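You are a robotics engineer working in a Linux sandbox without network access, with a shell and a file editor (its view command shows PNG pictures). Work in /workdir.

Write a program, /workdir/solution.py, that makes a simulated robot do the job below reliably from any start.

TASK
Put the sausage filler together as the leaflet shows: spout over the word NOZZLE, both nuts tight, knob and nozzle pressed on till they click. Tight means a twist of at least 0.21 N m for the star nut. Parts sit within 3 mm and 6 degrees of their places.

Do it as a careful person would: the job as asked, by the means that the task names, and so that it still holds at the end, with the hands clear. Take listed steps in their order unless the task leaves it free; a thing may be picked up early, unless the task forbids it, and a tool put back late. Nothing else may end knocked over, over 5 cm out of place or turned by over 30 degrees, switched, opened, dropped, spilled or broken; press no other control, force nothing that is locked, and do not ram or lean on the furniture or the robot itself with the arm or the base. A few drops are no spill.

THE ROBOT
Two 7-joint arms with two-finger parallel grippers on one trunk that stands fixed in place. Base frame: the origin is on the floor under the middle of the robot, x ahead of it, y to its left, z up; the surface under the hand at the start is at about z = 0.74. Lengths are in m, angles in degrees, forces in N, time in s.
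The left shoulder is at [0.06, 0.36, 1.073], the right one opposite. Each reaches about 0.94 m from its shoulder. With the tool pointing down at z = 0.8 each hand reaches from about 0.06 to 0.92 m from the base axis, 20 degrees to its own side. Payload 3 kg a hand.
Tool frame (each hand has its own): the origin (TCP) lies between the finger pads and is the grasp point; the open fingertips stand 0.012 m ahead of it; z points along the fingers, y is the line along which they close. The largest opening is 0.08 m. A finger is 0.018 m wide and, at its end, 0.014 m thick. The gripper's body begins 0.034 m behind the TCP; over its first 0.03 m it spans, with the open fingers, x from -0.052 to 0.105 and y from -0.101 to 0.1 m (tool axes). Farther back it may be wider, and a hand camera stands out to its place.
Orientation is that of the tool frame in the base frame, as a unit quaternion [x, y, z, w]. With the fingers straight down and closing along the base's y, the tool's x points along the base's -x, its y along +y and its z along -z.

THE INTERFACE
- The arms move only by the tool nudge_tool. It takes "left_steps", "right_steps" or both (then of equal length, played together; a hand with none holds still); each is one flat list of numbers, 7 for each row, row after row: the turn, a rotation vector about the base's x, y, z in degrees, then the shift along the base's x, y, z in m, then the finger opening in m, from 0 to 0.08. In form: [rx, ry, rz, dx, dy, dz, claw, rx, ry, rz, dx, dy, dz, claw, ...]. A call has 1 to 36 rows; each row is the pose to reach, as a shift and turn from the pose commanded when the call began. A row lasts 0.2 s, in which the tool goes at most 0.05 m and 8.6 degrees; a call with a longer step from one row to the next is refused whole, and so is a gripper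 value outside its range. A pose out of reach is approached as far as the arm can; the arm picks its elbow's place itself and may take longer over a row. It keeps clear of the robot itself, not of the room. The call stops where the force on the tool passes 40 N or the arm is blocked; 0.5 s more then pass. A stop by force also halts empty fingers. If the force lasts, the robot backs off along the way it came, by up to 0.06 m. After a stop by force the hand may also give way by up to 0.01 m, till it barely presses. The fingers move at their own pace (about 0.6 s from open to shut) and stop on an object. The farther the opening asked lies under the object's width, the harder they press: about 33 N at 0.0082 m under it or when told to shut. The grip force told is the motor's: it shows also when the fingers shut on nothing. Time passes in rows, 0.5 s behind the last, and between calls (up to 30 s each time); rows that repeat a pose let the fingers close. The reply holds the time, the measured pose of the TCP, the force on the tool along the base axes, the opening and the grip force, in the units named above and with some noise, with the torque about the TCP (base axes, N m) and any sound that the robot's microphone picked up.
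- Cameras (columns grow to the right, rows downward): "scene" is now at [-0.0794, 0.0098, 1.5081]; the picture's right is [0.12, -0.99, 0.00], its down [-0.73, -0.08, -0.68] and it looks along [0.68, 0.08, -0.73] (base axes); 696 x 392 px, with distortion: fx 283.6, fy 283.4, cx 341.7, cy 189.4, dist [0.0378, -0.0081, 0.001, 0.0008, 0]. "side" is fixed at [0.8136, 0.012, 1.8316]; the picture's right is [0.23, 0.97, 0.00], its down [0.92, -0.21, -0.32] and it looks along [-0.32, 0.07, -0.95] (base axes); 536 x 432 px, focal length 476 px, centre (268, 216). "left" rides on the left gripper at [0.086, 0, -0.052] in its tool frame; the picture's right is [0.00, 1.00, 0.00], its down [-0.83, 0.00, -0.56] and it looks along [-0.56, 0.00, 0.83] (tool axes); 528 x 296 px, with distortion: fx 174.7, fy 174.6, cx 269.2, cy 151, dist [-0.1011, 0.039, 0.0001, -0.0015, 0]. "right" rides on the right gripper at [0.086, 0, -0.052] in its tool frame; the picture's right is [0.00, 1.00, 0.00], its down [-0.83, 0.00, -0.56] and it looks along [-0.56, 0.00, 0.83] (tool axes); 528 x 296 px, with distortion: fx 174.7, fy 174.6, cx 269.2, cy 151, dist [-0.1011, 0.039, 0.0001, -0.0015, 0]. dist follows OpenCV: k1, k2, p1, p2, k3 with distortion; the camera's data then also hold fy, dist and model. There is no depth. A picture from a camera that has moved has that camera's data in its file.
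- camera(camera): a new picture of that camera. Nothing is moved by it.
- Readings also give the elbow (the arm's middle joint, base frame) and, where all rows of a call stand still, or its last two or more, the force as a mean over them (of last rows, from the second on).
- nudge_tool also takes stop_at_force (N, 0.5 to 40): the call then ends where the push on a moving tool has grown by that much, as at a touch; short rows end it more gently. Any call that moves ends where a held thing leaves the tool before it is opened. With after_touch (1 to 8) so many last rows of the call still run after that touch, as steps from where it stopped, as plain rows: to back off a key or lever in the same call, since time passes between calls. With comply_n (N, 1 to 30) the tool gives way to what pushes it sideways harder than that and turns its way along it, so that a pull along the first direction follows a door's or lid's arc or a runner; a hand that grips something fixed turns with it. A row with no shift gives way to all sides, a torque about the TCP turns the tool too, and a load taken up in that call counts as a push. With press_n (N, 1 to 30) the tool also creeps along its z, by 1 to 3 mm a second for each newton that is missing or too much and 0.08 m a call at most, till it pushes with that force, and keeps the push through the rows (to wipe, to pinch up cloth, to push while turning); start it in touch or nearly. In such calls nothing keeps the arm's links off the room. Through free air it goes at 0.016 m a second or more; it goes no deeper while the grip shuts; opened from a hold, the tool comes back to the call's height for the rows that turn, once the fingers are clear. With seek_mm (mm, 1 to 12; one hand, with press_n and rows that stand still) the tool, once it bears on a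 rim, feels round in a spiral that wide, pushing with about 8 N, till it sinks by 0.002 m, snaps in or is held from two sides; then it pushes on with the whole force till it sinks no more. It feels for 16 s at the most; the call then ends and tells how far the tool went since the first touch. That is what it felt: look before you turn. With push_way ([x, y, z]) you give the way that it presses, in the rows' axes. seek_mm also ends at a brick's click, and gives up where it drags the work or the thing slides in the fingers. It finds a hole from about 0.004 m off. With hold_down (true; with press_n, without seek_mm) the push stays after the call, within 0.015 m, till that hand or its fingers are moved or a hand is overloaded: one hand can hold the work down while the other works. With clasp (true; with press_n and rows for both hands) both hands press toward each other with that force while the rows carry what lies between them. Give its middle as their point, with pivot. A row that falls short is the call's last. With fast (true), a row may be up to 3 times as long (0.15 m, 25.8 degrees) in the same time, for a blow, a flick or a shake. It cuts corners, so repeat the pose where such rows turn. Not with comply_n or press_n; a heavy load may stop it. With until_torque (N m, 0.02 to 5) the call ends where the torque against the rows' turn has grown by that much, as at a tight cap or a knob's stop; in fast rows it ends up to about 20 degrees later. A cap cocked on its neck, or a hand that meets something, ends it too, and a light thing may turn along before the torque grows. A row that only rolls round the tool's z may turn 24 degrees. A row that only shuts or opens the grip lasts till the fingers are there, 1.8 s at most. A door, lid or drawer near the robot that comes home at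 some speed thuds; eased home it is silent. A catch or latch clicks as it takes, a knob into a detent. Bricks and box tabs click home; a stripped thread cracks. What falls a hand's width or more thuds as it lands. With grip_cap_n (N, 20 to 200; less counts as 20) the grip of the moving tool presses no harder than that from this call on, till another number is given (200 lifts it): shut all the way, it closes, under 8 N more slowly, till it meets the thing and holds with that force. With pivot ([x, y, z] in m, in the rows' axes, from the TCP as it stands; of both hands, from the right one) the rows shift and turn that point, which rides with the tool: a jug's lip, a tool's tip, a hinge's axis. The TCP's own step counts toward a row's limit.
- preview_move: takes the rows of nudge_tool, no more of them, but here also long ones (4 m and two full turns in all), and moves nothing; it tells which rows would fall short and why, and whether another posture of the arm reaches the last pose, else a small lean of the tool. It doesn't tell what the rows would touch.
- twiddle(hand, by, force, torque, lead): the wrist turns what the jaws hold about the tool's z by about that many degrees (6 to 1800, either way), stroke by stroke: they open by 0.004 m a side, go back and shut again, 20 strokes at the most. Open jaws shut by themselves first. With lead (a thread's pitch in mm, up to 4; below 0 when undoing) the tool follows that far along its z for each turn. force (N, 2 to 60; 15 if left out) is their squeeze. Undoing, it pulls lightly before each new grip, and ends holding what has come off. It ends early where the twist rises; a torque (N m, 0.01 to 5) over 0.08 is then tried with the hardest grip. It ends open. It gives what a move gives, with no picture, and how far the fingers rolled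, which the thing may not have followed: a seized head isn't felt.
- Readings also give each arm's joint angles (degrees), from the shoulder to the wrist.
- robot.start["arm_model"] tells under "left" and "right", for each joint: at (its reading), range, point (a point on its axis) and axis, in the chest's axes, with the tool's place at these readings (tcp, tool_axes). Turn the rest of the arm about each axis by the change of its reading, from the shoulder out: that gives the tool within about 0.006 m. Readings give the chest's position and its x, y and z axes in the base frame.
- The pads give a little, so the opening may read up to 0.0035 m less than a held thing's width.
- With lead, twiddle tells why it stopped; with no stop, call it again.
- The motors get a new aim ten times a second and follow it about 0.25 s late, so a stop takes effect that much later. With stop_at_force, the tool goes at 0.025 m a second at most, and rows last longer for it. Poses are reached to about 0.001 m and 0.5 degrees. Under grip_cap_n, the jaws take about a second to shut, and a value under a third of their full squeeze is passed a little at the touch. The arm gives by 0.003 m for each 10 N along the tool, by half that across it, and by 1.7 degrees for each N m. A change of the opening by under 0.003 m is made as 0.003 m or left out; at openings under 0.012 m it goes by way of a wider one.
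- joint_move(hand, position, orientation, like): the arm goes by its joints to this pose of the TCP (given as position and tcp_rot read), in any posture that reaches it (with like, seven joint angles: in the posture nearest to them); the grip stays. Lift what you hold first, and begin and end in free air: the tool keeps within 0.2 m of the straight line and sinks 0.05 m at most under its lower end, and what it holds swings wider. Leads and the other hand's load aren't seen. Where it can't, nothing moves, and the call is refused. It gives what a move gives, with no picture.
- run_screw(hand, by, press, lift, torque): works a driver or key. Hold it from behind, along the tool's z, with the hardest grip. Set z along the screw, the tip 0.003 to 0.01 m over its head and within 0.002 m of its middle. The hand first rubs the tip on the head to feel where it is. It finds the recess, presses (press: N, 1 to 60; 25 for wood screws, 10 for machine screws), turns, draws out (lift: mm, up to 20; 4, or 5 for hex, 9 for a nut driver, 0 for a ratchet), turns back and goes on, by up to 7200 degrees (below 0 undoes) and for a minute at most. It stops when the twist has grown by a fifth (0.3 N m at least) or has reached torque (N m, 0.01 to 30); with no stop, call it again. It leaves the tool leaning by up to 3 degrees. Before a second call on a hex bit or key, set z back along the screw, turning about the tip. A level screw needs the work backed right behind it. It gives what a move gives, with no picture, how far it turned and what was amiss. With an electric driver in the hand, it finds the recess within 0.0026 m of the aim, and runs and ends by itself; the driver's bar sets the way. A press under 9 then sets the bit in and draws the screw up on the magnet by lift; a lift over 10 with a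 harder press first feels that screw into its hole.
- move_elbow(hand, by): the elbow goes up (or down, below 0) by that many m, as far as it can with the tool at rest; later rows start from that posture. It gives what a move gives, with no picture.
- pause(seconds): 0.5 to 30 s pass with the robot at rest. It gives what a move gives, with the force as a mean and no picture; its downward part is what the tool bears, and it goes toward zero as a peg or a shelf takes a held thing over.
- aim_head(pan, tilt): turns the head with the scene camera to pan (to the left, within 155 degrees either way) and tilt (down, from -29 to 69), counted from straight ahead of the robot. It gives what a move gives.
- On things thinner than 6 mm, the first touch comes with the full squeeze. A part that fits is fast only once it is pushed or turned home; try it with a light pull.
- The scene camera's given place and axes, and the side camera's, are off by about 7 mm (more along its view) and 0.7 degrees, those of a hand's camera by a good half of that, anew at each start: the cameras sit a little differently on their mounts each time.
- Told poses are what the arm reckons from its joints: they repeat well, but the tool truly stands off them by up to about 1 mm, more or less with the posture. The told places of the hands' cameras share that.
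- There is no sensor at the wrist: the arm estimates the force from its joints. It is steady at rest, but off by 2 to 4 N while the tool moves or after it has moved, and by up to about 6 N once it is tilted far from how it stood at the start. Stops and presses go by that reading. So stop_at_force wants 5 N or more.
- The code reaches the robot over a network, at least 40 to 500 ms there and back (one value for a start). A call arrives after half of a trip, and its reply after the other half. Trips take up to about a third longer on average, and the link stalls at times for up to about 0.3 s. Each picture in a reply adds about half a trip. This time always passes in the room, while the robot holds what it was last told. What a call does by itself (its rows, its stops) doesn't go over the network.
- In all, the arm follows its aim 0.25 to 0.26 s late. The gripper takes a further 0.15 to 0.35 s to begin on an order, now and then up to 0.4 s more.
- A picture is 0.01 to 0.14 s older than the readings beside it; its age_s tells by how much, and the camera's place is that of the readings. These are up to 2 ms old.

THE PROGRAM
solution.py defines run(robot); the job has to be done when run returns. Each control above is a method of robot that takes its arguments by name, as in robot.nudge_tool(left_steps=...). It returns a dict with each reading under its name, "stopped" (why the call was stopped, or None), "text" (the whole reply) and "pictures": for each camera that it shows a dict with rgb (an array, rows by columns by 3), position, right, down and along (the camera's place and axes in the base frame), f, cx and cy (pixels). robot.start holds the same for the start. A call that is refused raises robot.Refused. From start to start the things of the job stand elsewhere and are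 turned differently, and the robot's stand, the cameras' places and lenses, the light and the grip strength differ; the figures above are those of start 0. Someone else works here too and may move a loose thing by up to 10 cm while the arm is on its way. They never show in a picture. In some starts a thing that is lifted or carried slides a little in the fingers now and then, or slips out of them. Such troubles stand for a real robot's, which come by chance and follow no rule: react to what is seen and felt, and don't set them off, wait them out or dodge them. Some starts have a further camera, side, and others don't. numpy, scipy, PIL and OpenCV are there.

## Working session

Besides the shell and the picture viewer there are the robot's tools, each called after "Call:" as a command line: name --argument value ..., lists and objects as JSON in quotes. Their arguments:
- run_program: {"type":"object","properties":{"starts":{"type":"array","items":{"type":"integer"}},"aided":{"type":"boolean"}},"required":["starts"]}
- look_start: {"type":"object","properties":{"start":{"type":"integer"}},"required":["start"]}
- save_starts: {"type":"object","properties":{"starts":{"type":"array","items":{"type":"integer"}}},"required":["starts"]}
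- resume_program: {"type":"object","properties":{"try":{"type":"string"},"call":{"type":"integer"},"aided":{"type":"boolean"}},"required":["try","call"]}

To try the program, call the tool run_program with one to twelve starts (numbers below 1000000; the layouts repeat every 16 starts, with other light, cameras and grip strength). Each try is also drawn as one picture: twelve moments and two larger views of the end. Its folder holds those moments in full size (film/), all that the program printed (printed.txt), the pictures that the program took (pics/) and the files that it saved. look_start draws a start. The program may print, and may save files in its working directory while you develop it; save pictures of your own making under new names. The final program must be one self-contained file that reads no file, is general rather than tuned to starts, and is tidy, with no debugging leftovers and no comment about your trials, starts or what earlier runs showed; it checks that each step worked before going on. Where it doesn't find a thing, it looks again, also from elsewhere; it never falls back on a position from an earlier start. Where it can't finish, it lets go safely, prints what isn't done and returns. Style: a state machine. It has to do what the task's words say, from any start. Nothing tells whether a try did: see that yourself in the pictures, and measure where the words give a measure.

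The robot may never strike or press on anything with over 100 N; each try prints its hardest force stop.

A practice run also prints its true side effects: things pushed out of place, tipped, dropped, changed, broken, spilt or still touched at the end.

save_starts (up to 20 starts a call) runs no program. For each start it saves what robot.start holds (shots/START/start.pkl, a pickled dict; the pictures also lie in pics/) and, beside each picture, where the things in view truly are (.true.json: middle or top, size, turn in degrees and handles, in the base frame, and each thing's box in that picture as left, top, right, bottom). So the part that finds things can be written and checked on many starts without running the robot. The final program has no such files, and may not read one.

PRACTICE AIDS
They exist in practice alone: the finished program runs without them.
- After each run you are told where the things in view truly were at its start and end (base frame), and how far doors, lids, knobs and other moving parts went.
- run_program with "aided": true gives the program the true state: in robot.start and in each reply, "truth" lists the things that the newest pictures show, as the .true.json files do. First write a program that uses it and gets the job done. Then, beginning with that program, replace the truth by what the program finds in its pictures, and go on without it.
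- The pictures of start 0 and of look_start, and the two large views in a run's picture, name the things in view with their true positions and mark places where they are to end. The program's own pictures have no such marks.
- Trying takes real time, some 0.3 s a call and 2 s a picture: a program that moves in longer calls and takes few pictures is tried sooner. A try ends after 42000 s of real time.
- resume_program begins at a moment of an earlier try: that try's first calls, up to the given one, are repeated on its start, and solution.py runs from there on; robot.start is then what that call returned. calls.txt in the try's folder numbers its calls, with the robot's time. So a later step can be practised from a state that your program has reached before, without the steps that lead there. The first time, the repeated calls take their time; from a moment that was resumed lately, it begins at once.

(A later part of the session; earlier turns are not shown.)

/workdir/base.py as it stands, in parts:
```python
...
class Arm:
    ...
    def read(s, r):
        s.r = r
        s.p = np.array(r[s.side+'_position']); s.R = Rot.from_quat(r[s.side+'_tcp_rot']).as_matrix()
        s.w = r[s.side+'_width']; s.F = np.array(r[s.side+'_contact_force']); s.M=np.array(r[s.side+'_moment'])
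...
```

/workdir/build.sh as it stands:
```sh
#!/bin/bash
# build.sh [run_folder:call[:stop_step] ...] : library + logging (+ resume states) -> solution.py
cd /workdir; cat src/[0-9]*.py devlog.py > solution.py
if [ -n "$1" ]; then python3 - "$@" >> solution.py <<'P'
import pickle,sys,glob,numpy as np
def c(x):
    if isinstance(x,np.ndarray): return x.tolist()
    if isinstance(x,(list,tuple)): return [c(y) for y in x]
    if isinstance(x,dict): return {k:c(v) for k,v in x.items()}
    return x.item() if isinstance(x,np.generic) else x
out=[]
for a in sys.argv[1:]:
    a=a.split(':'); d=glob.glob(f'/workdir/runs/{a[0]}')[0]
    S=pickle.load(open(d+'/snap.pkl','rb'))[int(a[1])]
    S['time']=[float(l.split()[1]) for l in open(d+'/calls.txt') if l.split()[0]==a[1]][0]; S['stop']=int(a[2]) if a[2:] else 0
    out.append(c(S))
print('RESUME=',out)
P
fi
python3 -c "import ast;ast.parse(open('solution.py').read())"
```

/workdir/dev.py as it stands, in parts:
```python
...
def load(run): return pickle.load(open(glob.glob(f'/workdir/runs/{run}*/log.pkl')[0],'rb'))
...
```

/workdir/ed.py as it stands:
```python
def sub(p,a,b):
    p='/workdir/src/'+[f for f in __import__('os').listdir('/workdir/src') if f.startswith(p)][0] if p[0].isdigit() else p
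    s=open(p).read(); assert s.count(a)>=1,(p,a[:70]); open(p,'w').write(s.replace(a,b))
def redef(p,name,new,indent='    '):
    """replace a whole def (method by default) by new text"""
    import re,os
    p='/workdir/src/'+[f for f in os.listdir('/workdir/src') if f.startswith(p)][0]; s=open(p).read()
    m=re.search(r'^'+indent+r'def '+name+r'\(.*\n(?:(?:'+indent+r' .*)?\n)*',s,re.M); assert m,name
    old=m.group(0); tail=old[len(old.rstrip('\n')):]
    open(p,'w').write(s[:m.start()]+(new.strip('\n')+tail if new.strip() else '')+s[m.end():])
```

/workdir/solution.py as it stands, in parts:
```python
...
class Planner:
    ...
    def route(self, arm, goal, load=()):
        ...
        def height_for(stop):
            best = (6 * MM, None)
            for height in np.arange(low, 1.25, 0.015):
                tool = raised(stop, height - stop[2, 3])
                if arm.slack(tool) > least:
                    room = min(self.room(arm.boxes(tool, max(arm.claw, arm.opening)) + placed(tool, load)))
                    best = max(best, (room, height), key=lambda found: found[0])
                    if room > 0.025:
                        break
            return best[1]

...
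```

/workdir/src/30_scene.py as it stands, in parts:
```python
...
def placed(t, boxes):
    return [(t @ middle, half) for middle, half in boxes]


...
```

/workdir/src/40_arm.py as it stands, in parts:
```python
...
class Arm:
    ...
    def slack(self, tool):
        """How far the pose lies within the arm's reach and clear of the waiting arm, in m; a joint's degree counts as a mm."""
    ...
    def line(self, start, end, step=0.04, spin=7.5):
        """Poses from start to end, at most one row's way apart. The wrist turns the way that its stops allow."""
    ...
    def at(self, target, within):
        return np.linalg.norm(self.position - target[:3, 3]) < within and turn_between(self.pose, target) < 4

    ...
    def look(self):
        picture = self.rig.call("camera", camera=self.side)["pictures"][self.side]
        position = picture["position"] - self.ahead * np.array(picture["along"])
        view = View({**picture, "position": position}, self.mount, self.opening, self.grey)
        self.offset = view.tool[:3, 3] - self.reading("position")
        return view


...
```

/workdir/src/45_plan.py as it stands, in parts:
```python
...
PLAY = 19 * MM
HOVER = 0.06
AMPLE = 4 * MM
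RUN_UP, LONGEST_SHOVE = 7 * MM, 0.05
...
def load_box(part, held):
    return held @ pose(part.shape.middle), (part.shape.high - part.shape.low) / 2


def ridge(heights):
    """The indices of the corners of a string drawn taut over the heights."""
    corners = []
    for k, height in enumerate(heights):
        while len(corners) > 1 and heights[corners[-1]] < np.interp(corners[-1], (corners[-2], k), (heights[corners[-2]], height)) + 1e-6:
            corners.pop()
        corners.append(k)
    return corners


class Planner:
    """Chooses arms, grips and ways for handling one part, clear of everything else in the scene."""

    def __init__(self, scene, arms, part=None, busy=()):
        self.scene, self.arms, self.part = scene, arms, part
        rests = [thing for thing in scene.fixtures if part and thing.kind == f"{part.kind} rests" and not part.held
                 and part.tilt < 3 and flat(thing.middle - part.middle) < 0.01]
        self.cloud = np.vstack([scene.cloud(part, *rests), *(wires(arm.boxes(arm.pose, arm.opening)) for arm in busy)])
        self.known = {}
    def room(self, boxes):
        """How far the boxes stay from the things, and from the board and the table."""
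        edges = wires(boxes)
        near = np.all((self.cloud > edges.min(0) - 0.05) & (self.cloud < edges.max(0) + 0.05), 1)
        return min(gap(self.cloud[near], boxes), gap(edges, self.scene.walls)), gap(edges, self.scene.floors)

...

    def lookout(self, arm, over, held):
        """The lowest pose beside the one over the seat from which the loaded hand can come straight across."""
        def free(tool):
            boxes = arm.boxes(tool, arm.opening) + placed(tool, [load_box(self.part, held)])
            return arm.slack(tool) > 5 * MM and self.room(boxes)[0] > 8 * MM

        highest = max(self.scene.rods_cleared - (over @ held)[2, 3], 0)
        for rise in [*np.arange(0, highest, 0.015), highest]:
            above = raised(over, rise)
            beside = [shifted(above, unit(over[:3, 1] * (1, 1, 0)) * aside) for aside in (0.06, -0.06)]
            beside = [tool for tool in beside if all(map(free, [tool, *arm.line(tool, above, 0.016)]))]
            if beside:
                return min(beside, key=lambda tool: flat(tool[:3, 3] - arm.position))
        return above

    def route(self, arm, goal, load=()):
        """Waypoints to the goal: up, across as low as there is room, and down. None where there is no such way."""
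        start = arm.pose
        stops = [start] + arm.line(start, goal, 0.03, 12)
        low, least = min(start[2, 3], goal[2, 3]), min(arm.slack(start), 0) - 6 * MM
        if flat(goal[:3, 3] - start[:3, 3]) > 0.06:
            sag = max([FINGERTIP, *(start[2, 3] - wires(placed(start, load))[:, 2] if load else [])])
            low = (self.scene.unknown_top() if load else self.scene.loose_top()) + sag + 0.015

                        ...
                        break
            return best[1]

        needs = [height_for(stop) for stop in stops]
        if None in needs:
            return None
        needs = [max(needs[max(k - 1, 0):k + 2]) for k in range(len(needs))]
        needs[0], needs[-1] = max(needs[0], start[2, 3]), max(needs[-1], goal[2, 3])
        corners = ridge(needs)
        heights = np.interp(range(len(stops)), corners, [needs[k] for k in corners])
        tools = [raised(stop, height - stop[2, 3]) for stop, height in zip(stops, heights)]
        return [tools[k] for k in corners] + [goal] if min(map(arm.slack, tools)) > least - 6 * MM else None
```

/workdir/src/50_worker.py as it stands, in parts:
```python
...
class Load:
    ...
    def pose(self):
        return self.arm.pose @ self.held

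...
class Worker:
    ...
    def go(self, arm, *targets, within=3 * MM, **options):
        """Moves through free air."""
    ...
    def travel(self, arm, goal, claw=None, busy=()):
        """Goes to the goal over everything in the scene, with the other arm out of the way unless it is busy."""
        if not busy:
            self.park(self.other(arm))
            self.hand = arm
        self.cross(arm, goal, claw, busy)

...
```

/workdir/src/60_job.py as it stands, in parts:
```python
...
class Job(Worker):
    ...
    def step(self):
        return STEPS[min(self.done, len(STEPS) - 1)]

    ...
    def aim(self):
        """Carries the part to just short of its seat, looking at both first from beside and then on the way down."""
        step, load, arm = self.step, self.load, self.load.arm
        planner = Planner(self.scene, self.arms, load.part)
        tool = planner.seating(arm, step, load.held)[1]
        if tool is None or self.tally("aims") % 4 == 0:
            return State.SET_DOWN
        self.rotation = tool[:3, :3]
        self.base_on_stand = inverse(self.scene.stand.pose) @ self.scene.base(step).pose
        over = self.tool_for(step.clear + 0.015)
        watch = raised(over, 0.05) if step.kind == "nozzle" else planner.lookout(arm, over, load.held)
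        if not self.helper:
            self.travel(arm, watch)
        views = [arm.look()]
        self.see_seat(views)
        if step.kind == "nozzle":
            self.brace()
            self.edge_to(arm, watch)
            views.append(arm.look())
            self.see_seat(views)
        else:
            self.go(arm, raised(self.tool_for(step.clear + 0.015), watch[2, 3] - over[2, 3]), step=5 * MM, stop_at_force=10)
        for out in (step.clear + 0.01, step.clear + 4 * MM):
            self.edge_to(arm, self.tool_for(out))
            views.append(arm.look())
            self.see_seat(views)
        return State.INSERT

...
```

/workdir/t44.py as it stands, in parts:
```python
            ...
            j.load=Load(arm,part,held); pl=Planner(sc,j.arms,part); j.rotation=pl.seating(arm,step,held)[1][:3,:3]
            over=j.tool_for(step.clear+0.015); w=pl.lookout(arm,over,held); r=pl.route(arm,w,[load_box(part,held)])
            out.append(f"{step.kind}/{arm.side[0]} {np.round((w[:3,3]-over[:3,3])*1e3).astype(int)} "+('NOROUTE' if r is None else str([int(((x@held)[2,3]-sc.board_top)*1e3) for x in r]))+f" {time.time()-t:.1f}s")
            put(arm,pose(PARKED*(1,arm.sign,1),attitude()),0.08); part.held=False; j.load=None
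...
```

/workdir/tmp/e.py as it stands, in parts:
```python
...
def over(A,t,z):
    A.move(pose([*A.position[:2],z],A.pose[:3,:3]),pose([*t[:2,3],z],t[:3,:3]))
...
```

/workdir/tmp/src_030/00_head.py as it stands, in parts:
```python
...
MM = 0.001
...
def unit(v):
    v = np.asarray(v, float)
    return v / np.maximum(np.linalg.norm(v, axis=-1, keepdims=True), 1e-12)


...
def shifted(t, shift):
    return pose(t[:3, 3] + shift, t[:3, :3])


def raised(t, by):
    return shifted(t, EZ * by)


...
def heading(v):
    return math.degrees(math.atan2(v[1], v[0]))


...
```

```bash
cd /workdir; export OMP_NUM_THREADS=1; cat ed.py; python3 - <<'E'
from ed import *
redef('45','lookout','''def lookout(self, arm, over, held):
    """The lowest lane by which the loaded hand can come across to over the seat: its start, and where to stop and look."""
    def free(tool):
        boxes = arm.boxes(tool, arm.opening) + placed(tool, [load_box(self.part, held)])
        return arm.slack(tool) > 5 * MM and self.room(boxes)[0] > 8 * MM

    highest = max(self.scene.rods_cleared - (over @ held)[2, 3], 0)
    ways = [sign * unit(axis * (1, 1, 0)) for axis in (over[:3, 1], self.scene.stand.pose[:3, 0]) for sign in (1, -1)]
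    ways = sorted((way for way in ways if abs(way @ over[:3, 1]) > 0.6), key=lambda way: way @ (over[:3, 3] - arm.position))
    for rise in [*np.arange(0, highest, 0.015), highest]:
        above = raised(over, rise)
        for length, way in itertools.product((2, 1) if rise < highest else (1,), ways):
            start = shifted(above, way * length * BESIDE)
            if all(map(free, [start, *arm.line(start, above, 0.016)])):
                return start, shifted(above, way * BESIDE)
    return above, above
''')
sub('45','HOVER = 0.06\n','HOVER = BESIDE = 0.06\n')
sub('45','''        corners = ridge(needs)
''','''        corners = terraces(needs) if load else ridge(needs)
''')
sub('45','''class Planner:''','''def terraces(heights):
    """The indices of the corners of a way over the heights that rises as late and sinks as early as it can."""
    top = np.minimum(np.maximum.accumulate(heights), np.maximum.accumulate(heights[::-1])[::-1])
    return top


class Planner:''')
E
grep -n "corners" src/45_plan.py
```

```text
def sub(p,a,b):
    p='/workdir/src/'+[f for f in __import__('os').listdir('/workdir/src') if f.startswith(p)][0] if p[0].isdigit() else p
    s=open(p).read(); assert s.count(a)>=1,(p,a[:70]); open(p,'w').write(s.replace(a,b))
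def redef(p,name,new,indent='    '):
    """replace a whole def (method by default) by new text"""
    import re,os
    p='/workdir/src/'+[f for f in os.listdir('/workdir/src') if f.startswith(p)][0]; s=open(p).read()
    m=re.search(r'^'+indent+r'def '+name+r'\(.*\n(?:(?:'+indent+r' .*)?\n)*',s,re.M); assert m,name
    old=m.group(0); tail=old[len(old.rstrip('\n')):]
    open(p,'w').write(s[:m.start()]+(new.strip('\n')+tail if new.strip() else '')+s[m.end():])
119:    """The indices of the corners of a string drawn taut over the heights."""
120:    corners = []
122:        while len(corners) > 1 and heights[corners[-1]] < np.interp(corners[-1], (corners[-2], k), (heights[corners[-2]], height)) + 1e-6:
123:            corners.pop()
124:        corners.append(k)
125:    return corners
129:    """The indices of the corners of a way over the heights that rises as late and sinks as early as it can."""
348:        corners = terraces(needs) if load else ridge(needs)
349:        heights = np.interp(range(len(stops)), corners, [needs[k] for k in corners])
351:        return [tools[k] for k in corners] + [goal] if min(map(arm.slack, tools)) > least - 6 * MM else None
```

```bash
cd /workdir; export OMP_NUM_THREADS=1; python3 - <<'E'
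from ed import *
redef('45','ridge','''def ridge(heights):
    """The heights of a string drawn taut over these."""
    corners = []
    for k, height in enumerate(heights):
        while len(corners) > 1 and heights[corners[-1]] < np.interp(corners[-1], (corners[-2], k), (heights[corners[-2]], height)):
            corners.pop()
        corners.append(k)
    return np.interp(range(len(heights)), corners, [heights[k] for k in corners])
''',indent='')
redef('45','terraces','''def terraces(heights):
    """The heights of a way over these that rises as late and sinks as early as it can."""
    return np.minimum(np.maximum.accumulate(heights), np.maximum.accumulate(heights[::-1])[::-1])
''',indent='')
sub('45','''        corners = terraces(needs) if load else ridge(needs)
        heights = np.interp(range(len(stops)), corners, [needs[k] for k in corners])
        tools = [raised(stop, height - stop[2, 3]) for stop, height in zip(stops, heights)]
        return [tools[k] for k in corners] + [goal] if min(map(arm.slack, tools)) > least - 6 * MM else None
''','''        heights = terraces(needs) if load else ridge(needs)
        tools = [raised(stop, height - stop[2, 3]) for stop, height in zip(stops, heights)]
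        corners = itertools.compress(tools, [True, *(np.abs(np.diff(heights, 2)) > 0.01 * MM), True])
        return [*corners, goal] if min(map(arm.slack, tools)) > least - 6 * MM else None
''')
sub('60','''        watch = raised(over, 0.05) if step.kind == "nozzle" else planner.lookout(arm, over, load.held)
        if not self.helper:
            self.travel(arm, watch)
''','''        lane, watch = [raised(over, 0.05)] * 2 if step.kind == "nozzle" else planner.lookout(arm, over, load.held)
        if not self.helper:
            self.travel(arm, lane)
        if not arm.at(watch, 0.02) and step.kind != "nozzle":
            self.go(arm, watch, step=0.012)
''')
sub('t44.py','''w=pl.lookout(arm,over,held); r=pl.route(arm,w,[load_box(part,held)])''','''w,w2=pl.lookout(arm,over,held); r=pl.route(arm,w,[load_box(part,held)])''')
sub('t44.py','''out.append(f"{step.kind}/{arm.side[0]} ''','''out.append(f"{step.kind}/{arm.side[0]} y{heading(j.rotation[:,1]):.0f} ''')
E
time python3 t44.py 0 3 7 9 12
```

```text
Traceback (most recent call last):
  File "/workdir/t44.py", line 12, in <module>
    over=j.tool_for(step.clear+0.015); w,w2=pl.lookout(arm,over,held); r=pl.route(arm,w,[load_box(part,held)])
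                                            ^^^^^^^^^^
AttributeError: 'Planner' object has no attribute 'lookout'

real	0m0.811s
user	0m0.772s
sys	0m0.021s
```

```bash
cd /workdir; export OMP_NUM_THREADS=1; python3 - <<'E'
s=open('src/45_plan.py').read()
a=s.index('def lookout'); b=s.index('    def route(')
s=s[:a]+''.join(('    '+l if l.strip() else l) for l in s[a:b].splitlines(True))+s[b:]
open('src/45_plan.py','w').write(s)
E
sed -n '/def lookout/,$p' src/45_plan.py | head -24; time python3 t44.py 0 3 7 9 12
```

```text
    def lookout(self, arm, over, held):
        """The lowest lane by which the loaded hand can come across to over the seat: its start, and where to stop and look."""
        def free(tool):
            boxes = arm.boxes(tool, arm.opening) + placed(tool, [load_box(self.part, held)])
            return arm.slack(tool) > 5 * MM and self.room(boxes)[0] > 8 * MM

        highest = max(self.scene.rods_cleared - (over @ held)[2, 3], 0)
        ways = [sign * unit(axis * (1, 1, 0)) for axis in (over[:3, 1], self.scene.stand.pose[:3, 0]) for sign in (1, -1)]
        ways = sorted((way for way in ways if abs(way @ over[:3, 1]) > 0.6), key=lambda way: way @ (over[:3, 3] - arm.position))
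        for rise in [*np.arange(0, highest, 0.015), highest]:
            above = raised(over, rise)
            for length, way in itertools.product((2, 1) if rise < highest else (1,), ways):
                start = shifted(above, way * length * BESIDE)
                if all(map(free, [start, *arm.line(start, above, 0.016)])):
                    return start, shifted(above, way * BESIDE)
        return above, above

    def route(self, arm, goal, load=()):
        """Waypoints to the goal: up, across as low as there is room, and down. None where there is no such way."""
        start = arm.pose
        stops = [start] + arm.line(start, goal, 0.03, 12)
        low, least = min(start[2, 3], goal[2, 3]), min(arm.slack(start), 0) - 6 * MM
        if flat(goal[:3, 3] - start[:3, 3]) > 0.06:
            sag = max([FINGERTIP, *(start[2, 3] - wires(placed(start, load))[:, 2] if load else [])])
0 head/l y0 [-120    0   15] [40, 39, 60, 210, 210, 135, 135, 59, 59] 0.2s
   ring/l y0 [-120    0   60] [48, 47, 150, 180, 180, 139] 0.5s
   barrel/l y30 [104  60   0] [40, 40, 60, 60, 90, 90, 105, 105, 79] 0.2s
   plunger/l y30 [104  60   0] [40, 40, 59, 59, 175, 175] 0.2s
   bar/r y-180 [60  0  0] [54, 60, 60, 90, 195, 210, 210, 240, 240, 237] 0.5s
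   bush/l y30 [-60   0   0] [135, 150, 150, 165, 165, 180, 180, 210, 237, 237] 0.5s
   nut/r y150 [104 -60   0] [120, 120, 165, 165, 204, 204] 0.4s
   nut/r y165 [-120    0    0] [105, 165, 165, 195, 195, 204, 204] 0.6s
   knob/r y150 [ 52 -30   0] [40, 40, 45, 45, 120, 165, 165, 210, 225, 225, 240, 240, 237] 0.5s
3 head/l y0 [-120    0   15] [40, 39, 60, 210, 210, 135, 135, 60, 59] 0.2s
   ring/l y0 [-120    0   60] [48, 47, 60, 139, 139] 0.4s
   barrel/l y30 [-120    0    0] [40, 40, 45, 45, 75, 90, 90, 79] 0.2s
   plunger/l y30 [-120    0    0] [40, 40, 44, 44, 59, 175, 175] 0.2s
   bar/r y-180 [-60   0   0] [54, 54, 150, 225, 225, 255, 255, 240, 237] 0.5s
   bush/r y150 [-60   0   0] [40, 45, 45, 75, 135, 165, 165, 210, 237, 237] 0.4s
   nut/r y135 [-120    0    0] [40, 45, 60, 60, 75, 204, 204] 0.2s
   nut/l y30 [-104  -60    0] [45, 60, 120, 135, 180, 195, 195, 204, 204] 0.4s
   knob/r y150 [-60   0   0] [40, 40, 45, 45, 150, 150, 210, 210, 240, 240, 237] 0.5s
7 head/l y0 [-120    0   15] [40, 39, 60, 210, 210, 135, 135, 59, 59] 0.3s
   ring/l y0 [-120    0   60] [75, 75, 90, 165, 180, 180, 139] 0.5s
   barrel/l y30 [120   0   0] [40, 40, 75, 75, 79, 79] 0.2s
   plunger/l y30 [104  60   0] [40, 40, 44, 44, 175, 175] 0.2s
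   bar/r y-180 [60  0  0] [54, 53, 90, 195, 210, 210, 240, 240, 237] 0.5s
   bush/r y150 [ 52 -30   0] [45, 45, 75, 135, 150, 195, 210, 210, 237, 237] 0.5s
   nut/r y150 [104 -60   0] [145, 145, 160, 160, 204, 204] 0.4s
   nut/r y150 [-120    0    0] [40, 90, 150, 165, 165, 195, 195, 204, 204] 0.5s
9 head/l y0 [60  0 15] [40, 40, 45, 210, 225, 225, 59] 0.3s
   ring/l y0 [-120    0   60] [48, 48, 150, 180, 180, 139] 0.5s
   barrel/l y30 [120   0   0] [45, 195, 195, 180, 90, 90, 79] 0.3s
   plunger/l y30 [104  60   0] [40, 40, 44, 44, 175, 175] 0.2s
   bar/r y-180 [60  0  0] [54, 53, 90, 195, 210, 210, 240, 240, 237] 0.5s
   bush/l y30 [-60   0   0] [40, 40, 75, 135, 180, 210, 237, 237] 0.4s
   nut/r y150 [104 -60   0] [40, 45, 45, 60, 150, 180, 195, 204, 204] 0.3s
   nut/r y165 [-120    0    0] [40, 45, 45, 90, 150, 195, 195, 204, 204] 0.5s
   knob/r y150 [-60   0   0] [40, 40, 120, 165, 165, 195, 240, 240, 237] 0.5s
12 head/l y0 [-120    0   15] [40, 60, 60, 210, 210, 135, 135, 59, 59] 0.3s
   ring/l y0 [-120    0   60] [135, 135, 165, 180, 180, 165, 139] 0.7s
   barrel/l y45 [-120    0   15] [39, 40, 94, 94] 0.3s
   plunger/l y45 [120   0   0] [40, 40, 44, 44, 74, 175, 175] 0.3s
   bar/r y-180 [60  0  0] [54, 54, 90, 195, 210, 210, 240, 240, 237] 0.5s
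   bush/l y45 [-42 -43   0] [40, 40, 135, 150, 180, 195, 195, 210, 237, 237] 0.5s
   nut/r y165 [116 -31   0] [45, 60, 60, 75, 75, 180, 210, 225, 225, 204] 0.4s
   nut/l y45 [-85 -85   0] [40, 135, 165, 165, 195, 195, 204, 204] 0.6s
   knob/r y165 [-60   0   0] [45, 45, 150, 165, 210, 225, 225, 240, 240, 237] 0.5s
real	0m34.575s
user	0m34.487s
sys	0m0.040s
```

```bash
cd /workdir; export OMP_NUM_THREADS=1; python3 - <<'E'
from ed import *
sub('45','''                    best = max(best, (room, height), key=lambda found: found[0])
                    if room > 0.025:
                        break
''','''                    best = max(best, (room, height), key=lambda found: found[0])
                    if room > 0.02:
                        break
''')
E
time python3 t44.py 0 9 1 2 2>&1 | grep -E "head|ring|barrel"; ./build.sh; rm -rf tmp/src_031; cp -r src tmp/src_031; python3 -m pyflakes solution.py 2>/dev/null | head; df -h /workdir | tail -1
```

```text
0 head/l y0 [-120    0   15] [40, 39, 60, 120, 135, 135, 120, 59, 59] 0.2s
   ring/l y0 [-120    0   60] [48, 47, 105, 165, 165, 139] 0.4s
   barrel/l y30 [104  60   0] [40, 40, 45, 60, 60, 90, 90, 79] 0.2s
9 head/l y0 [60  0 15] [40, 40, 45, 210, 210, 59] 0.3s
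   ring/l y0 [-120    0   60] [48, 48, 105, 165, 165, 139] 0.5s
   barrel/l y30 [120   0   0] [40, 180, 195, 195, 79, 79, 79] 0.3s
1 head/l y-0 [-60   0  15] [40, 40, 45, 210, 210, 59] 0.4s
   ring/l y-0 [-120    0   60] [75, 75, 135, 135, 139, 139] 0.9s
   barrel/l y30 [-120    0    0] [40, 40, 45, 45, 79, 79] 0.2s
2 head/l y-0 [-120    0   15] [40, 39, 60, 120, 135, 135, 120, 59, 59] 0.2s
   ring/l y-0 [-120    0   60] [47, 48, 150, 165, 165, 139] 0.5s
   barrel/l y30 [-120    0    0] [40, 40, 45, 45, 75, 75, 79, 79] 0.3s
/dev/vda        252G  6.5G   75G   8% /
real	0m28.639s
user	0m28.530s
sys	0m0.044s
```

Call:
run_program --starts '[28,29,30,31,32,33,34,35,36,37,38,39]'

```text
start 28: the program ran to its end; ended at 1557 s after 762 calls; force stops 0; side effects: none; picture: runs/031_start28/film.png
truly, at the start (base frame, m): outlet head middle [0.549, 0.35, 0.775], turned -90.0 degrees; sealing ring middle [0.395, 0.35, 0.762], turned -90.0 degrees; filler barrel middle [0.389, 0.247, 0.804], turned 45.0 degrees; plunger middle [0.608, 0.522, 0.835], turned -66.0 degrees; cross bar middle [0.57, -0.15, 0.772], turned -90.0 degrees; guide bush middle [0.367, 0.002, 0.762], turned -125.0 degrees; star nut middle [0.643, -0.189, 0.763], turned 88.0 degrees; star nut middle [0.463, -0.084, 0.763], turned -81.0 degrees; plunger knob middle [0.499, -0.195, 0.767], turned 25.0 degrees; filling nozzle middle [0.625, -0.134, 0.763], turned -127.0 degrees; filler stand middle [0.545, 0.13, 0.846], turned -90.0 degrees; leaflet middle [0.793, 0.142, 0.873], turned -96.0 degrees; grey chopping board middle [0.485, 0.13, 0.753], turned -90.0 degrees
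truly, at the end (base frame, m): outlet head middle [0.534, 0.13, 0.791], turned -91.0 degrees; sealing ring middle [0.546, 0.13, 0.804], turned -117.0 degrees; filler barrel middle [0.545, 0.129, 0.859], turned 44.0 degrees; plunger middle [0.545, 0.129, 0.89], turned -111.0 degrees; cross bar middle [0.546, 0.129, 0.919], turned -90.0 degrees; guide bush middle [0.546, 0.129, 0.925], turned -90.0 degrees; star nut middle [0.545, 0.074, 0.934], turned 30.0 degrees; star nut middle [0.546, 0.186, 0.938], turned 172.0 degrees; plunger knob middle [0.545, 0.129, 0.975], turned 61.0 degrees; filling nozzle middle [0.463, 0.13, 0.785], turned -91.0 degrees; red checked napkin middle [0.647, -0.674, 0.76], its own corners [[0.701, -0.605, 0.741], [0.749, -0.69, 0.741], [0.529, -0.765, 0.746], [0.511, -0.689, 0.741]], 27% lying open; pepper pot middle [0.455, -0.555, 0.773], turned -90.0 degrees; salt pot middle [0.455, -0.635, 0.773], turned -90.0 degrees
aim: the head slipped out of the fingers
pick: the nut slipped out of the fingers
The sausage filler is put together.

start 29: the program ran to its end; ended at 909 s after 548 calls; force stops 0; side effects: filler barrel on the floor; picture: runs/031_start29/film.png
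truly, at the start (base frame, m): outlet head middle [0.649, 0.25, 0.775], turned -90.0 degrees; sealing ring middle [0.495, 0.25, 0.762], turned -90.0 degrees; filler barrel middle [0.51, 0.54, 0.769], turned 2.0 degrees; plunger middle [0.742, 0.323, 0.835], turned -19.0 degrees; cross bar middle [0.67, -0.25, 0.772], turned -90.0 degrees; guide bush middle [0.444, -0.215, 0.762], turned -119.0 degrees; star nut middle [0.526, 0.057, 0.763], turned -26.0 degrees; star nut middle [0.722, -0.144, 0.763], turned -76.0 degrees; plunger knob middle [0.456, -0.105, 0.767], turned -23.0 degrees; filling nozzle middle [0.465, 0.09, 0.763], turned -152.0 degrees; leaflet middle [0.901, -0.029, 0.873], turned -97.0 degrees; filler stand middle [0.645, 0.03, 0.846], turned -90.0 degrees; grey chopping board middle [0.585, 0.03, 0.753], turned -90.0 degrees
truly, at the end (base frame, m): outlet head middle [0.635, 0.03, 0.791], turned -89.0 degrees; sealing ring middle [0.646, 0.03, 0.804], turned -166.0 degrees; filler barrel middle [0.593, 0.844, 0.03], turned 38.0 degrees; plunger middle [0.742, 0.323, 0.835], turned -19.0 degrees; cross bar middle [0.67, -0.25, 0.772], turned -90.0 degrees; guide bush middle [0.444, -0.215, 0.762], turned -119.0 degrees; star nut middle [0.526, 0.057, 0.763], turned -26.0 degrees; star nut middle [0.722, -0.144, 0.763], turned -76.0 degrees; plunger knob middle [0.456, -0.105, 0.767], turned -23.0 degrees; filling nozzle middle [0.466, 0.087, 0.763], turned -82.0 degrees; pepper pot middle [0.555, -0.655, 0.773], turned -90.0 degrees; salt pot middle [0.555, -0.735, 0.773], turned -90.0 degrees; red checked napkin middle [0.747, -0.774, 0.76], its own corners [[0.801, -0.705, 0.741], [0.849, -0.79, 0.741], [0.629, -0.865, 0.746], [0.611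, -0.789, 0.741]], 27% lying open
pick: the ring slipped out of the fingers
set_down: the barrel slipped out of the fingers
Not done: barrel, plunger, cross bar, guide bush, right star nut, left star nut, knob, nozzle.

start 30: the program ran to its end; ended at 1415 s after 672 calls; force stops 0; side effects: none; picture: runs/031_start30/film.png
truly, at the start (base frame, m): outlet head middle [0.599, 0.25, 0.775], turned -90.0 degrees; sealing ring middle [0.445, 0.25, 0.762], turned -90.0 degrees; filler barrel middle [0.762, 0.376, 0.769], turned 87.0 degrees; plunger middle [0.383, 0.383, 0.835], turned 160.0 degrees; cross bar middle [0.62, -0.25, 0.772], turned -90.0 degrees; guide bush middle [0.661, -0.137, 0.762], turned -47.0 degrees; star nut middle [0.379, 0.015, 0.763], turned -139.0 degrees; star nut middle [0.476, -0.047, 0.763], turned 155.0 degrees; plunger knob middle [0.458, 0.019, 0.767], turned 92.0 degrees; filling nozzle middle [0.451, 0.161, 0.762], turned -122.0 degrees; filler stand middle [0.595, 0.03, 0.846], turned -90.0 degrees; grey chopping board middle [0.535, 0.03, 0.753], turned -90.0 degrees
truly, at the end (base frame, m): outlet head middle [0.585, 0.03, 0.791], turned -91.0 degrees; sealing ring middle [0.596, 0.03, 0.804], turned -151.0 degrees; filler barrel middle [0.595, 0.03, 0.859], turned 46.0 degrees; plunger middle [0.596, 0.03, 0.89], turned 119.0 degrees; cross bar middle [0.596, 0.029, 0.918], turned -90.0 degrees; guide bush middle [0.596, 0.029, 0.924], turned -60.0 degrees; star nut middle [0.595, 0.086, 0.935], turned 2.0 degrees; star nut middle [0.595, -0.026, 0.934], turned 77.0 degrees; plunger knob middle [0.597, 0.029, 0.975], turned 64.0 degrees; filling nozzle middle [0.512, 0.031, 0.786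], turned 82.0 degrees; pepper pot middle [0.505, -0.655, 0.773], turned -90.0 degrees; salt pot middle [0.505, -0.735, 0.773], turned -90.0 degrees; red checked napkin middle [0.697, -0.774, 0.76], its own corners [[0.751, -0.705, 0.741], [0.799, -0.79, 0.741], [0.579, -0.865, 0.746], [0.561, -0.789, 0.741]], 27% lying open
The sausage filler is put together.

start 31: the program ran to its end; ended at 1555 s after 782 calls; force stops 0; side effects: none; picture: runs/031_start31/film.png
truly, at the start (base frame, m): outlet head middle [0.549, 0.25, 0.775], turned -90.0 degrees; sealing ring middle [0.395, 0.25, 0.762], turned -90.0 degrees; filler barrel middle [0.327, 0.365, 0.804], turned -162.0 degrees; plunger middle [0.607, 0.4, 0.835], turned -160.0 degrees; cross bar middle [0.57, -0.25, 0.772], turned -90.0 degrees; guide bush middle [0.444, 0.149, 0.762], turned 153.0 degrees; star nut middle [0.417, -0.223, 0.763], turned -29.0 degrees; star nut middle [0.314, -0.221, 0.752], turned 129.0 degrees; plunger knob middle [0.439, 0.014, 0.767], turned 79.0 degrees; filling nozzle middle [0.634, 0.056, 0.762], turned 62.0 degrees; filler stand middle [0.545, 0.03, 0.846], turned -90.0 degrees; grey chopping board middle [0.485, 0.03, 0.753], turned -90.0 degrees; leaflet middle [0.798, -0.02, 0.873], turned -86.0 degrees
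truly, at the end (base frame, m): outlet head middle [0.534, 0.03, 0.791], turned -89.0 degrees; sealing ring middle [0.546, 0.031, 0.804], turned -166.0 degrees; filler barrel middle [0.545, 0.03, 0.859], turned 168.0 degrees; plunger middle [0.545, 0.03, 0.89], turned 160.0 degrees; cross bar middle [0.545, 0.031, 0.918], turned -90.0 degrees; guide bush middle [0.545, 0.03, 0.924], turned 144.0 degrees; star nut middle [0.545, -0.025, 0.934], turned -124.0 degrees; star nut middle [0.544, 0.087, 0.935], turned -25.0 degrees; plunger knob middle [0.545, 0.03, 0.975], turned 28.0 degrees; filling nozzle middle [0.462, 0.03, 0.786], turned -82.0 degrees; pepper pot middle [0.455, -0.655, 0.773], turned -90.0 degrees; red checked napkin middle [0.647, -0.774, 0.76], its own corners [[0.701, -0.705, 0.741], [0.749, -0.79, 0.741], [0.528, -0.865, 0.746], [0.51, -0.789, 0.741]], 27% lying open; salt pot middle [0.455, -0.735, 0.773], turned -90.0 degrees
The sausage filler is put together.

start 32: the program ran to its end; ended at 1561 s after 671 calls; force stops 0; side effects: none; picture: runs/031_start32/film.png
truly, at the start (base frame, m): outlet head middle [0.599, 0.25, 0.775], turned -90.0 degrees; sealing ring middle [0.445, 0.25, 0.762], turned -90.0 degrees; filler barrel middle [0.562, 0.452, 0.804], turned 8.0 degrees; plunger middle [0.673, 0.441, 0.835], turned -85.0 degrees; cross bar middle [0.62, -0.25, 0.772], turned -90.0 degrees; guide bush middle [0.455, 0.078, 0.762], turned 57.0 degrees; star nut middle [0.598, -0.121, 0.763], turned -30.0 degrees; star nut middle [0.471, -0.075, 0.763], turned -2.0 degrees; plunger knob middle [0.614, -0.391, 0.767], turned 55.0 degrees; filling nozzle middle [0.445, -0.245, 0.763], turned -27.0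 degrees; filler stand middle [0.595, 0.03, 0.846], turned -90.0 degrees; grey chopping board middle [0.535, 0.03, 0.753], turned -90.0 degrees; leaflet middle [0.839, -0.002, 0.873], turned -87.0 degrees
truly, at the end (base frame, m): outlet head middle [0.586, 0.03, 0.791], turned -89.0 degrees; sealing ring middle [0.597, 0.03, 0.804], turned -147.0 degrees; filler barrel middle [0.596, 0.03, 0.859], turned -21.0 degrees; plunger middle [0.596, 0.029, 0.89], turned -133.0 degrees; cross bar middle [0.596, 0.03, 0.918], turned -90.0 degrees; guide bush middle [0.596, 0.03, 0.924], turned 60.0 degrees; star nut middle [0.596, -0.026, 0.935], turned -45.0 degrees; star nut middle [0.595, 0.086, 0.934], turned -78.0 degrees; plunger knob middle [0.596, 0.029, 0.975], turned 95.0 degrees; filling nozzle middle [0.514, 0.029, 0.785], turned -90.0 degrees; pepper pot middle [0.505, -0.655, 0.773], turned -90.0 degrees; salt pot middle [0.505, -0.735, 0.773], turned -90.0 degrees; red checked napkin middle [0.697, -0.774, 0.76], its own corners [[0.751, -0.705, 0.741], [0.799, -0.79, 0.741], [0.578, -0.865, 0.746], [0.56, -0.789, 0.741]], 27% lying open
pick: the nozzle slipped out of the fingers
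The sausage filler is put together.

start 33: the program ran to its end; ended at 1294 s after 658 calls; force stops 0; side effects: none; picture: runs/031_start33/film.png
truly, at the start (base frame, m): outlet head middle [0.649, 0.25, 0.775], turned -90.0 degrees; sealing ring middle [0.495, 0.25, 0.762], turned -90.0 degrees; filler barrel middle [0.463, 0.087, 0.804], turned 97.0 degrees; plunger middle [0.484, 0.322, 0.835], turned -4.0 degrees; cross bar middle [0.67, -0.25, 0.772], turned -90.0 degrees; guide bush middle [0.719, -0.117, 0.762], turned -142.0 degrees; star nut middle [0.736, -0.216, 0.763], turned -168.0 degrees; star nut middle [0.532, -0.02, 0.763], turned -106.0 degrees; plunger knob middle [0.513, -0.377, 0.767], turned 0.0 degrees; filling nozzle middle [0.521, -0.114, 0.763], turned -34.0 degrees; filler stand middle [0.645, 0.03, 0.846], turned -90.0 degrees; grey chopping board middle [0.585, 0.03, 0.753], turned -90.0 degrees; leaflet middle [0.904, 0.034, 0.873], turned -95.0 degrees
truly, at the end (base frame, m): outlet head middle [0.635, 0.031, 0.791], turned -91.0 degrees; sealing ring middle [0.645, 0.031, 0.804], turned -118.0 degrees; filler barrel middle [0.645, 0.03, 0.859], turned 102.0 degrees; plunger middle [0.645, 0.029, 0.89], turned -35.0 degrees; cross bar middle [0.645, 0.03, 0.918], turned -90.0 degrees; guide bush middle [0.645, 0.029, 0.924], turned -62.0 degrees; star nut middle [0.645, -0.026, 0.935], turned -170.0 degrees; star nut middle [0.646, 0.086, 0.935], turned -116.0 degrees; plunger knob middle [0.645, 0.029, 0.975], turned 46.0 degrees; filling nozzle middle [0.563, 0.031, 0.785], turned -91.0 degrees; pepper pot middle [0.555, -0.655, 0.773], turned -90.0 degrees; salt pot middle [0.555, -0.735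, 0.773], turned -90.0 degrees; red checked napkin middle [0.747, -0.774, 0.76], its own corners [[0.801, -0.705, 0.741], [0.849, -0.79, 0.741], [0.629, -0.865, 0.746], [0.611, -0.789, 0.741]], 27% lying open
The sausage filler is put together.

start 34: the program ran to its end; ended at 1819 s after 861 calls; force stops 0; side effects: none; picture: runs/031_start34/film.png
truly, at the start (base frame, m): outlet head middle [0.499, 0.15, 0.775], turned -90.0 degrees; sealing ring middle [0.345, 0.15, 0.762], turned -90.0 degrees; filler barrel middle [0.438, 0.346, 0.804], turned 50.0 degrees; plunger middle [0.349, 0.297, 0.835], turned -80.0 degrees; cross bar middle [0.52, -0.35, 0.772], turned -90.0 degrees; guide bush middle [0.611, -0.383, 0.754], turned -89.0 degrees; star nut middle [0.349, -0.212, 0.763], turned 14.0 degrees; star nut middle [0.412, -0.386, 0.763], turned -6.0 degrees; plunger knob middle [0.533, -0.235, 0.767], turned 145.0 degrees; filling nozzle middle [0.438, -0.251, 0.763], turned -70.0 degrees; leaflet middle [0.737, -0.107, 0.873], turned -95.0 degrees; filler stand middle [0.495, -0.07, 0.846], turned -90.0 degrees; grey chopping board middle [0.435, -0.07, 0.753], turned -90.0 degrees
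truly, at the end (base frame, m): outlet head middle [0.485, -0.07, 0.791], turned -89.0 degrees; sealing ring middle [0.496, -0.07, 0.804], turned -120.0 degrees; filler barrel middle [0.496, -0.07, 0.859], turned 21.0 degrees; plunger middle [0.496, -0.07, 0.89], turned -109.0 degrees; cross bar middle [0.496, -0.07, 0.918], turned -90.0 degrees; guide bush middle [0.496, -0.07, 0.924], turned 111.0 degrees; star nut middle [0.495, -0.014, 0.935], turned -94.0 degrees; star nut middle [0.495, -0.126, 0.934], turned -50.0 degrees; plunger knob middle [0.496, -0.07, 0.975], turned 127.0 degrees; filling nozzle middle [0.413, -0.072, 0.785], turned 91.0 degrees; pepper pot middle [0.405, -0.755, 0.773], turned -90.0 degrees; red checked napkin middle [0.597, -0.874, 0.76], its own corners [[0.651, -0.805, 0.741], [0.699, -0.89, 0.741], [0.479, -0.965, 0.746], [0.461, -0.889, 0.741]], 27% lying open; salt pot middle [0.405, -0.835, 0.773], turned -90.0 degrees
The sausage filler is put together.

start 35: the program ran to its end; ended at 1731 s after 838 calls; force stops 0; side effects: none; picture: runs/031_start35/film.png
truly, at the start (base frame, m): outlet head middle [0.699, 0.2, 0.775], turned -90.0 degrees; sealing ring middle [0.545, 0.2, 0.762], turned -90.0 degrees; filler barrel middle [0.766, 0.36, 0.804], turned 166.0 degrees; plunger middle [0.589, 0.372, 0.835], turned 59.0 degrees; cross bar middle [0.72, -0.3, 0.772], turned -90.0 degrees; guide bush middle [0.477, -0.214, 0.762], turned 148.0 degrees; star nut middle [0.514, -0.093, 0.763], turned -75.0 degrees; star nut middle [0.516, -0.424, 0.763], turned -61.0 degrees; plunger knob middle [0.58, -0.344, 0.767], turned 126.0 degrees; filling nozzle middle [0.56, -0.033, 0.763], turned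 15.0 degrees; filler stand middle [0.695, -0.02, 0.846], turned -90.0 degrees; grey chopping board middle [0.635, -0.02, 0.753], turned -90.0 degrees
truly, at the end (base frame, m): outlet head middle [0.685, -0.019, 0.791], turned -89.0 degrees; sealing ring middle [0.696, -0.02, 0.804], turned -54.0 degrees; filler barrel middle [0.696, -0.019, 0.859], turned 130.0 degrees; plunger middle [0.696, -0.02, 0.89], turned 33.0 degrees; cross bar middle [0.695, -0.02, 0.918], turned -90.0 degrees; guide bush middle [0.695, -0.02, 0.924], turned 157.0 degrees; star nut middle [0.695, 0.036, 0.935], turned -86.0 degrees; star nut middle [0.695, -0.076, 0.935], turned -91.0 degrees; plunger knob middle [0.696, -0.02, 0.975], turned 156.0 degrees; filling nozzle middle [0.613, -0.02, 0.786], turned 92.0 degrees; pepper pot middle [0.605, -0.705, 0.773], turned -90.0 degrees; salt pot middle [0.605, -0.785, 0.773], turned -90.0 degrees; red checked napkin middle [0.797, -0.824, 0.76], its own corners [[0.851, -0.755, 0.741], [0.899, -0.84, 0.741], [0.679, -0.915, 0.746], [0.661, -0.839, 0.741]], 27% lying open
aim: the ring slipped out of the fingers
pick: the nut slipped out of the fingers
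set_down: the nozzle slipped out of the fingers
pick: the nozzle slipped out of the fingers
The sausage filler is put together.

start 36: the program ran to its end; ended at 1506 s after 748 calls; force stops 0; side effects: none; picture: runs/031_start36/film.png
truly, at the start (base frame, m): outlet head middle [0.649, 0.2, 0.775], turned -90.0 degrees; sealing ring middle [0.495, 0.2, 0.762], turned -90.0 degrees; filler barrel middle [0.711, 0.298, 0.804], turned -172.0 degrees; plunger middle [0.584, 0.353, 0.835], turned -132.0 degrees; cross bar middle [0.67, -0.3, 0.772], turned -90.0 degrees; guide bush middle [0.588, -0.296, 0.762], turned -54.0 degrees; star nut middle [0.721, -0.267, 0.763], turned -8.0 degrees; star nut middle [0.572, -0.42, 0.763], turned 150.0 degrees; plunger knob middle [0.487, -0.027, 0.767], turned 4.0 degrees; filling nozzle middle [0.779, -0.064, 0.751], turned 4.0 degrees; filler stand middle [0.645, -0.02, 0.846], turned -90.0 degrees; grey chopping board middle [0.585, -0.02, 0.753], turned -90.0 degrees
truly, at the end (base frame, m): outlet head middle [0.635, -0.019, 0.791], turned -92.0 degrees; sealing ring middle [0.647, -0.02, 0.804], turned -140.0 degrees; filler barrel middle [0.646, -0.02, 0.859], turned 157.0 degrees; plunger middle [0.646, -0.02, 0.89], turned -164.0 degrees; cross bar middle [0.646, -0.02, 0.918], turned 89.0 degrees; guide bush middle [0.646, -0.02, 0.924], turned -30.0 degrees; star nut middle [0.646, 0.036, 0.935], turned -14.0 degrees; star nut middle [0.645, -0.076, 0.935], turned 172.0 degrees; plunger knob middle [0.647, -0.019, 0.975], turned 4.0 degrees; filling nozzle middle [0.564, -0.018, 0.785], turned 89.0 degrees; pepper pot middle [0.555, -0.705, 0.773], turned -90.0 degrees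; salt pot middle [0.555, -0.785, 0.773], turned -90.0 degrees; red checked napkin middle [0.747, -0.824, 0.76], its own corners [[0.801, -0.755, 0.741], [0.849, -0.84, 0.741], [0.629, -0.915, 0.746], [0.611, -0.839, 0.741]], 27% lying open
The sausage filler is put together.

start 37: the program ran to its end; ended at 1672 s after 860 calls; force stops 0; side effects: none; picture: runs/031_start37/film.png
truly, at the start (base frame, m): outlet head middle [0.549, 0.15, 0.775], turned -90.0 degrees; sealing ring middle [0.395, 0.15, 0.762], turned -90.0 degrees; filler barrel middle [0.64, 0.267, 0.804], turned -8.0 degrees; plunger middle [0.36, 0.034, 0.835], turned -33.0 degrees; cross bar middle [0.57, -0.35, 0.772], turned -90.0 degrees; guide bush middle [0.615, -0.212, 0.762], turned 28.0 degrees; star nut middle [0.327, -0.202, 0.763], turned 24.0 degrees; star nut middle [0.313, -0.307, 0.754], turned 75.0 degrees; plunger knob middle [0.477, -0.473, 0.767], turned 159.0 degrees; filling nozzle middle [0.416, -0.299, 0.762], turned 87.0 degrees; filler stand middle [0.545, -0.07, 0.846], turned -90.0 degrees; grey chopping board middle [0.485, -0.07, 0.753], turned -90.0 degrees
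truly, at the end (base frame, m): outlet head middle [0.535, -0.069, 0.791], turned -90.0 degrees; sealing ring middle [0.546, -0.068, 0.804], turned -131.0 degrees; filler barrel middle [0.546, -0.069, 0.859], turned -35.0 degrees; plunger middle [0.547, -0.07, 0.89], turned -14.0 degrees; cross bar middle [0.546, -0.07, 0.918], turned -90.0 degrees; guide bush middle [0.546, -0.07, 0.924], turned 110.0 degrees; star nut middle [0.545, -0.126, 0.934], turned 157.0 degrees; star nut middle [0.546, -0.014, 0.935], turned 113.0 degrees; plunger knob middle [0.546, -0.07, 0.975], turned -150.0 degrees; filling nozzle middle [0.463, -0.069, 0.785], turned -90.0 degrees; pepper pot middle [0.455, -0.755, 0.773], turned -90.0 degrees; salt pot middle [0.455, -0.835, 0.773], turned -90.0 degrees; red checked napkin middle [0.647, -0.874, 0.76], its own corners [[0.701, -0.805, 0.741], [0.749, -0.89, 0.741], [0.528, -0.965, 0.746], [0.51, -0.889, 0.741]], 27% lying open
pick: the fingers met something on their way to the nut
The sausage filler is put together.

start 38: the program ran to its end; ended at 1797 s after 985 calls; force stops 0; side effects: none; picture: runs/031_start38/film.png
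truly, at the start (base frame, m): outlet head middle [0.649, 0.35, 0.775], turned -90.0 degrees; sealing ring middle [0.495, 0.35, 0.762], turned -90.0 degrees; filler barrel middle [0.819, 0.455, 0.769], turned 91.0 degrees; plunger middle [0.476, 0.212, 0.835], turned -48.0 degrees; cross bar middle [0.67, -0.15, 0.772], turned -90.0 degrees; guide bush middle [0.504, -0.285, 0.762], turned 41.0 degrees; star nut middle [0.728, -0.135, 0.763], turned -46.0 degrees; star nut middle [0.592, -0.317, 0.755], turned 4.0 degrees; plunger knob middle [0.455, 0.04, 0.767], turned 148.0 degrees; filling nozzle middle [0.542, -0.07, 0.762], turned 7.0 degrees; filler stand middle [0.645, 0.13, 0.846], turned -90.0 degrees; grey chopping board middle [0.585, 0.13, 0.753], turned -90.0 degrees; leaflet middle [0.885, 0.066, 0.873], turned -85.0 degrees
truly, at the end (base frame, m): outlet head middle [0.644, 0.13, 0.791], turned -91.0 degrees; sealing ring middle [0.656, 0.13, 0.804], turned -161.0 degrees; filler barrel middle [0.655, 0.13, 0.859], turned -152.0 degrees; plunger middle [0.656, 0.13, 0.89], turned -45.0 degrees; cross bar middle [0.655, 0.13, 0.918], turned -90.0 degrees; guide bush middle [0.655, 0.13, 0.924], turned 1.0 degrees; star nut middle [0.655, 0.185, 0.935], turned 25.0 degrees; star nut middle [0.654, 0.073, 0.935], turned 71.0 degrees; plunger knob middle [0.656, 0.13, 0.975], turned 168.0 degrees; filling nozzle middle [0.572, 0.131, 0.786], turned 75.0 degrees; pepper pot middle [0.555, -0.555, 0.773], turned -90.0 degrees; salt pot middle [0.555, -0.635, 0.773], turned -90.0 degrees; red checked napkin middle [0.747, -0.674, 0.76], its own corners [[0.801, -0.605, 0.741], [0.849, -0.69, 0.741], [0.629, -0.765, 0.746], [0.611, -0.689, 0.741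]], 27% lying open
set_down: the barrel slipped out of the fingers
set_down: the barrel slipped out of the fingers
set_down: the bar slipped out of the fingers
aim: the bush slipped out of the fingers
pick: the fingers met something on their way to the nut
The sausage filler is put together.

start 39: the program ran to its end; ended at 1565 s after 750 calls; force stops 0; side effects: none; picture: runs/031_start39/film.png
truly, at the start (base frame, m): outlet head middle [0.649, 0.25, 0.775], turned -90.0 degrees; sealing ring middle [0.495, 0.25, 0.762], turned -90.0 degrees; filler barrel middle [0.74, 0.364, 0.804], turned 146.0 degrees; plunger middle [0.567, 0.374, 0.835], turned 28.0 degrees; cross bar middle [0.67, -0.25, 0.772], turned -90.0 degrees; guide bush middle [0.613, -0.335, 0.762], turned -177.0 degrees; star nut middle [0.734, -0.132, 0.763], turned 99.0 degrees; star nut middle [0.527, -0.061, 0.763], turned 113.0 degrees; plunger knob middle [0.411, -0.291, 0.758], turned 161.0 degrees; filling nozzle middle [0.554, -0.417, 0.758], turned -16.0 degrees; filler stand middle [0.645, 0.03, 0.846], turned -90.0 degrees; grey chopping board middle [0.585, 0.03, 0.753], turned -90.0 degrees; leaflet middle [0.911, -0.013, 0.873], turned -89.0 degrees
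truly, at the end (base frame, m): outlet head middle [0.635, 0.03, 0.791], turned -89.0 degrees; sealing ring middle [0.646, 0.031, 0.804], turned -96.0 degrees; filler barrel middle [0.646, 0.03, 0.859], turned 117.0 degrees; plunger middle [0.646, 0.03, 0.89], turned -3.0 degrees; cross bar middle [0.645, 0.03, 0.918], turned -90.0 degrees; guide bush middle [0.646, 0.03, 0.924], turned -137.0 degrees; star nut middle [0.645, -0.026, 0.934], turned -36.0 degrees; star nut middle [0.645, 0.086, 0.935], turned 169.0 degrees; plunger knob middle [0.646, 0.03, 0.975], turned -133.0 degrees; filling nozzle middle [0.563, 0.03, 0.785], turned -91.0 degrees; pepper pot middle [0.555, -0.655, 0.773], turned -90.0 degrees; salt pot middle [0.555, -0.735, 0.773], turned -90.0 degrees; red checked napkin middle [0.747, -0.774, 0.76], its own corners [[0.801, -0.705, 0.741], [0.849, -0.79, 0.741], [0.629, -0.865, 0.746], [0.611, -0.789, 0.741]], 27% lying open
aim: the ring slipped out of the fingers
The sausage filler is put together.
```

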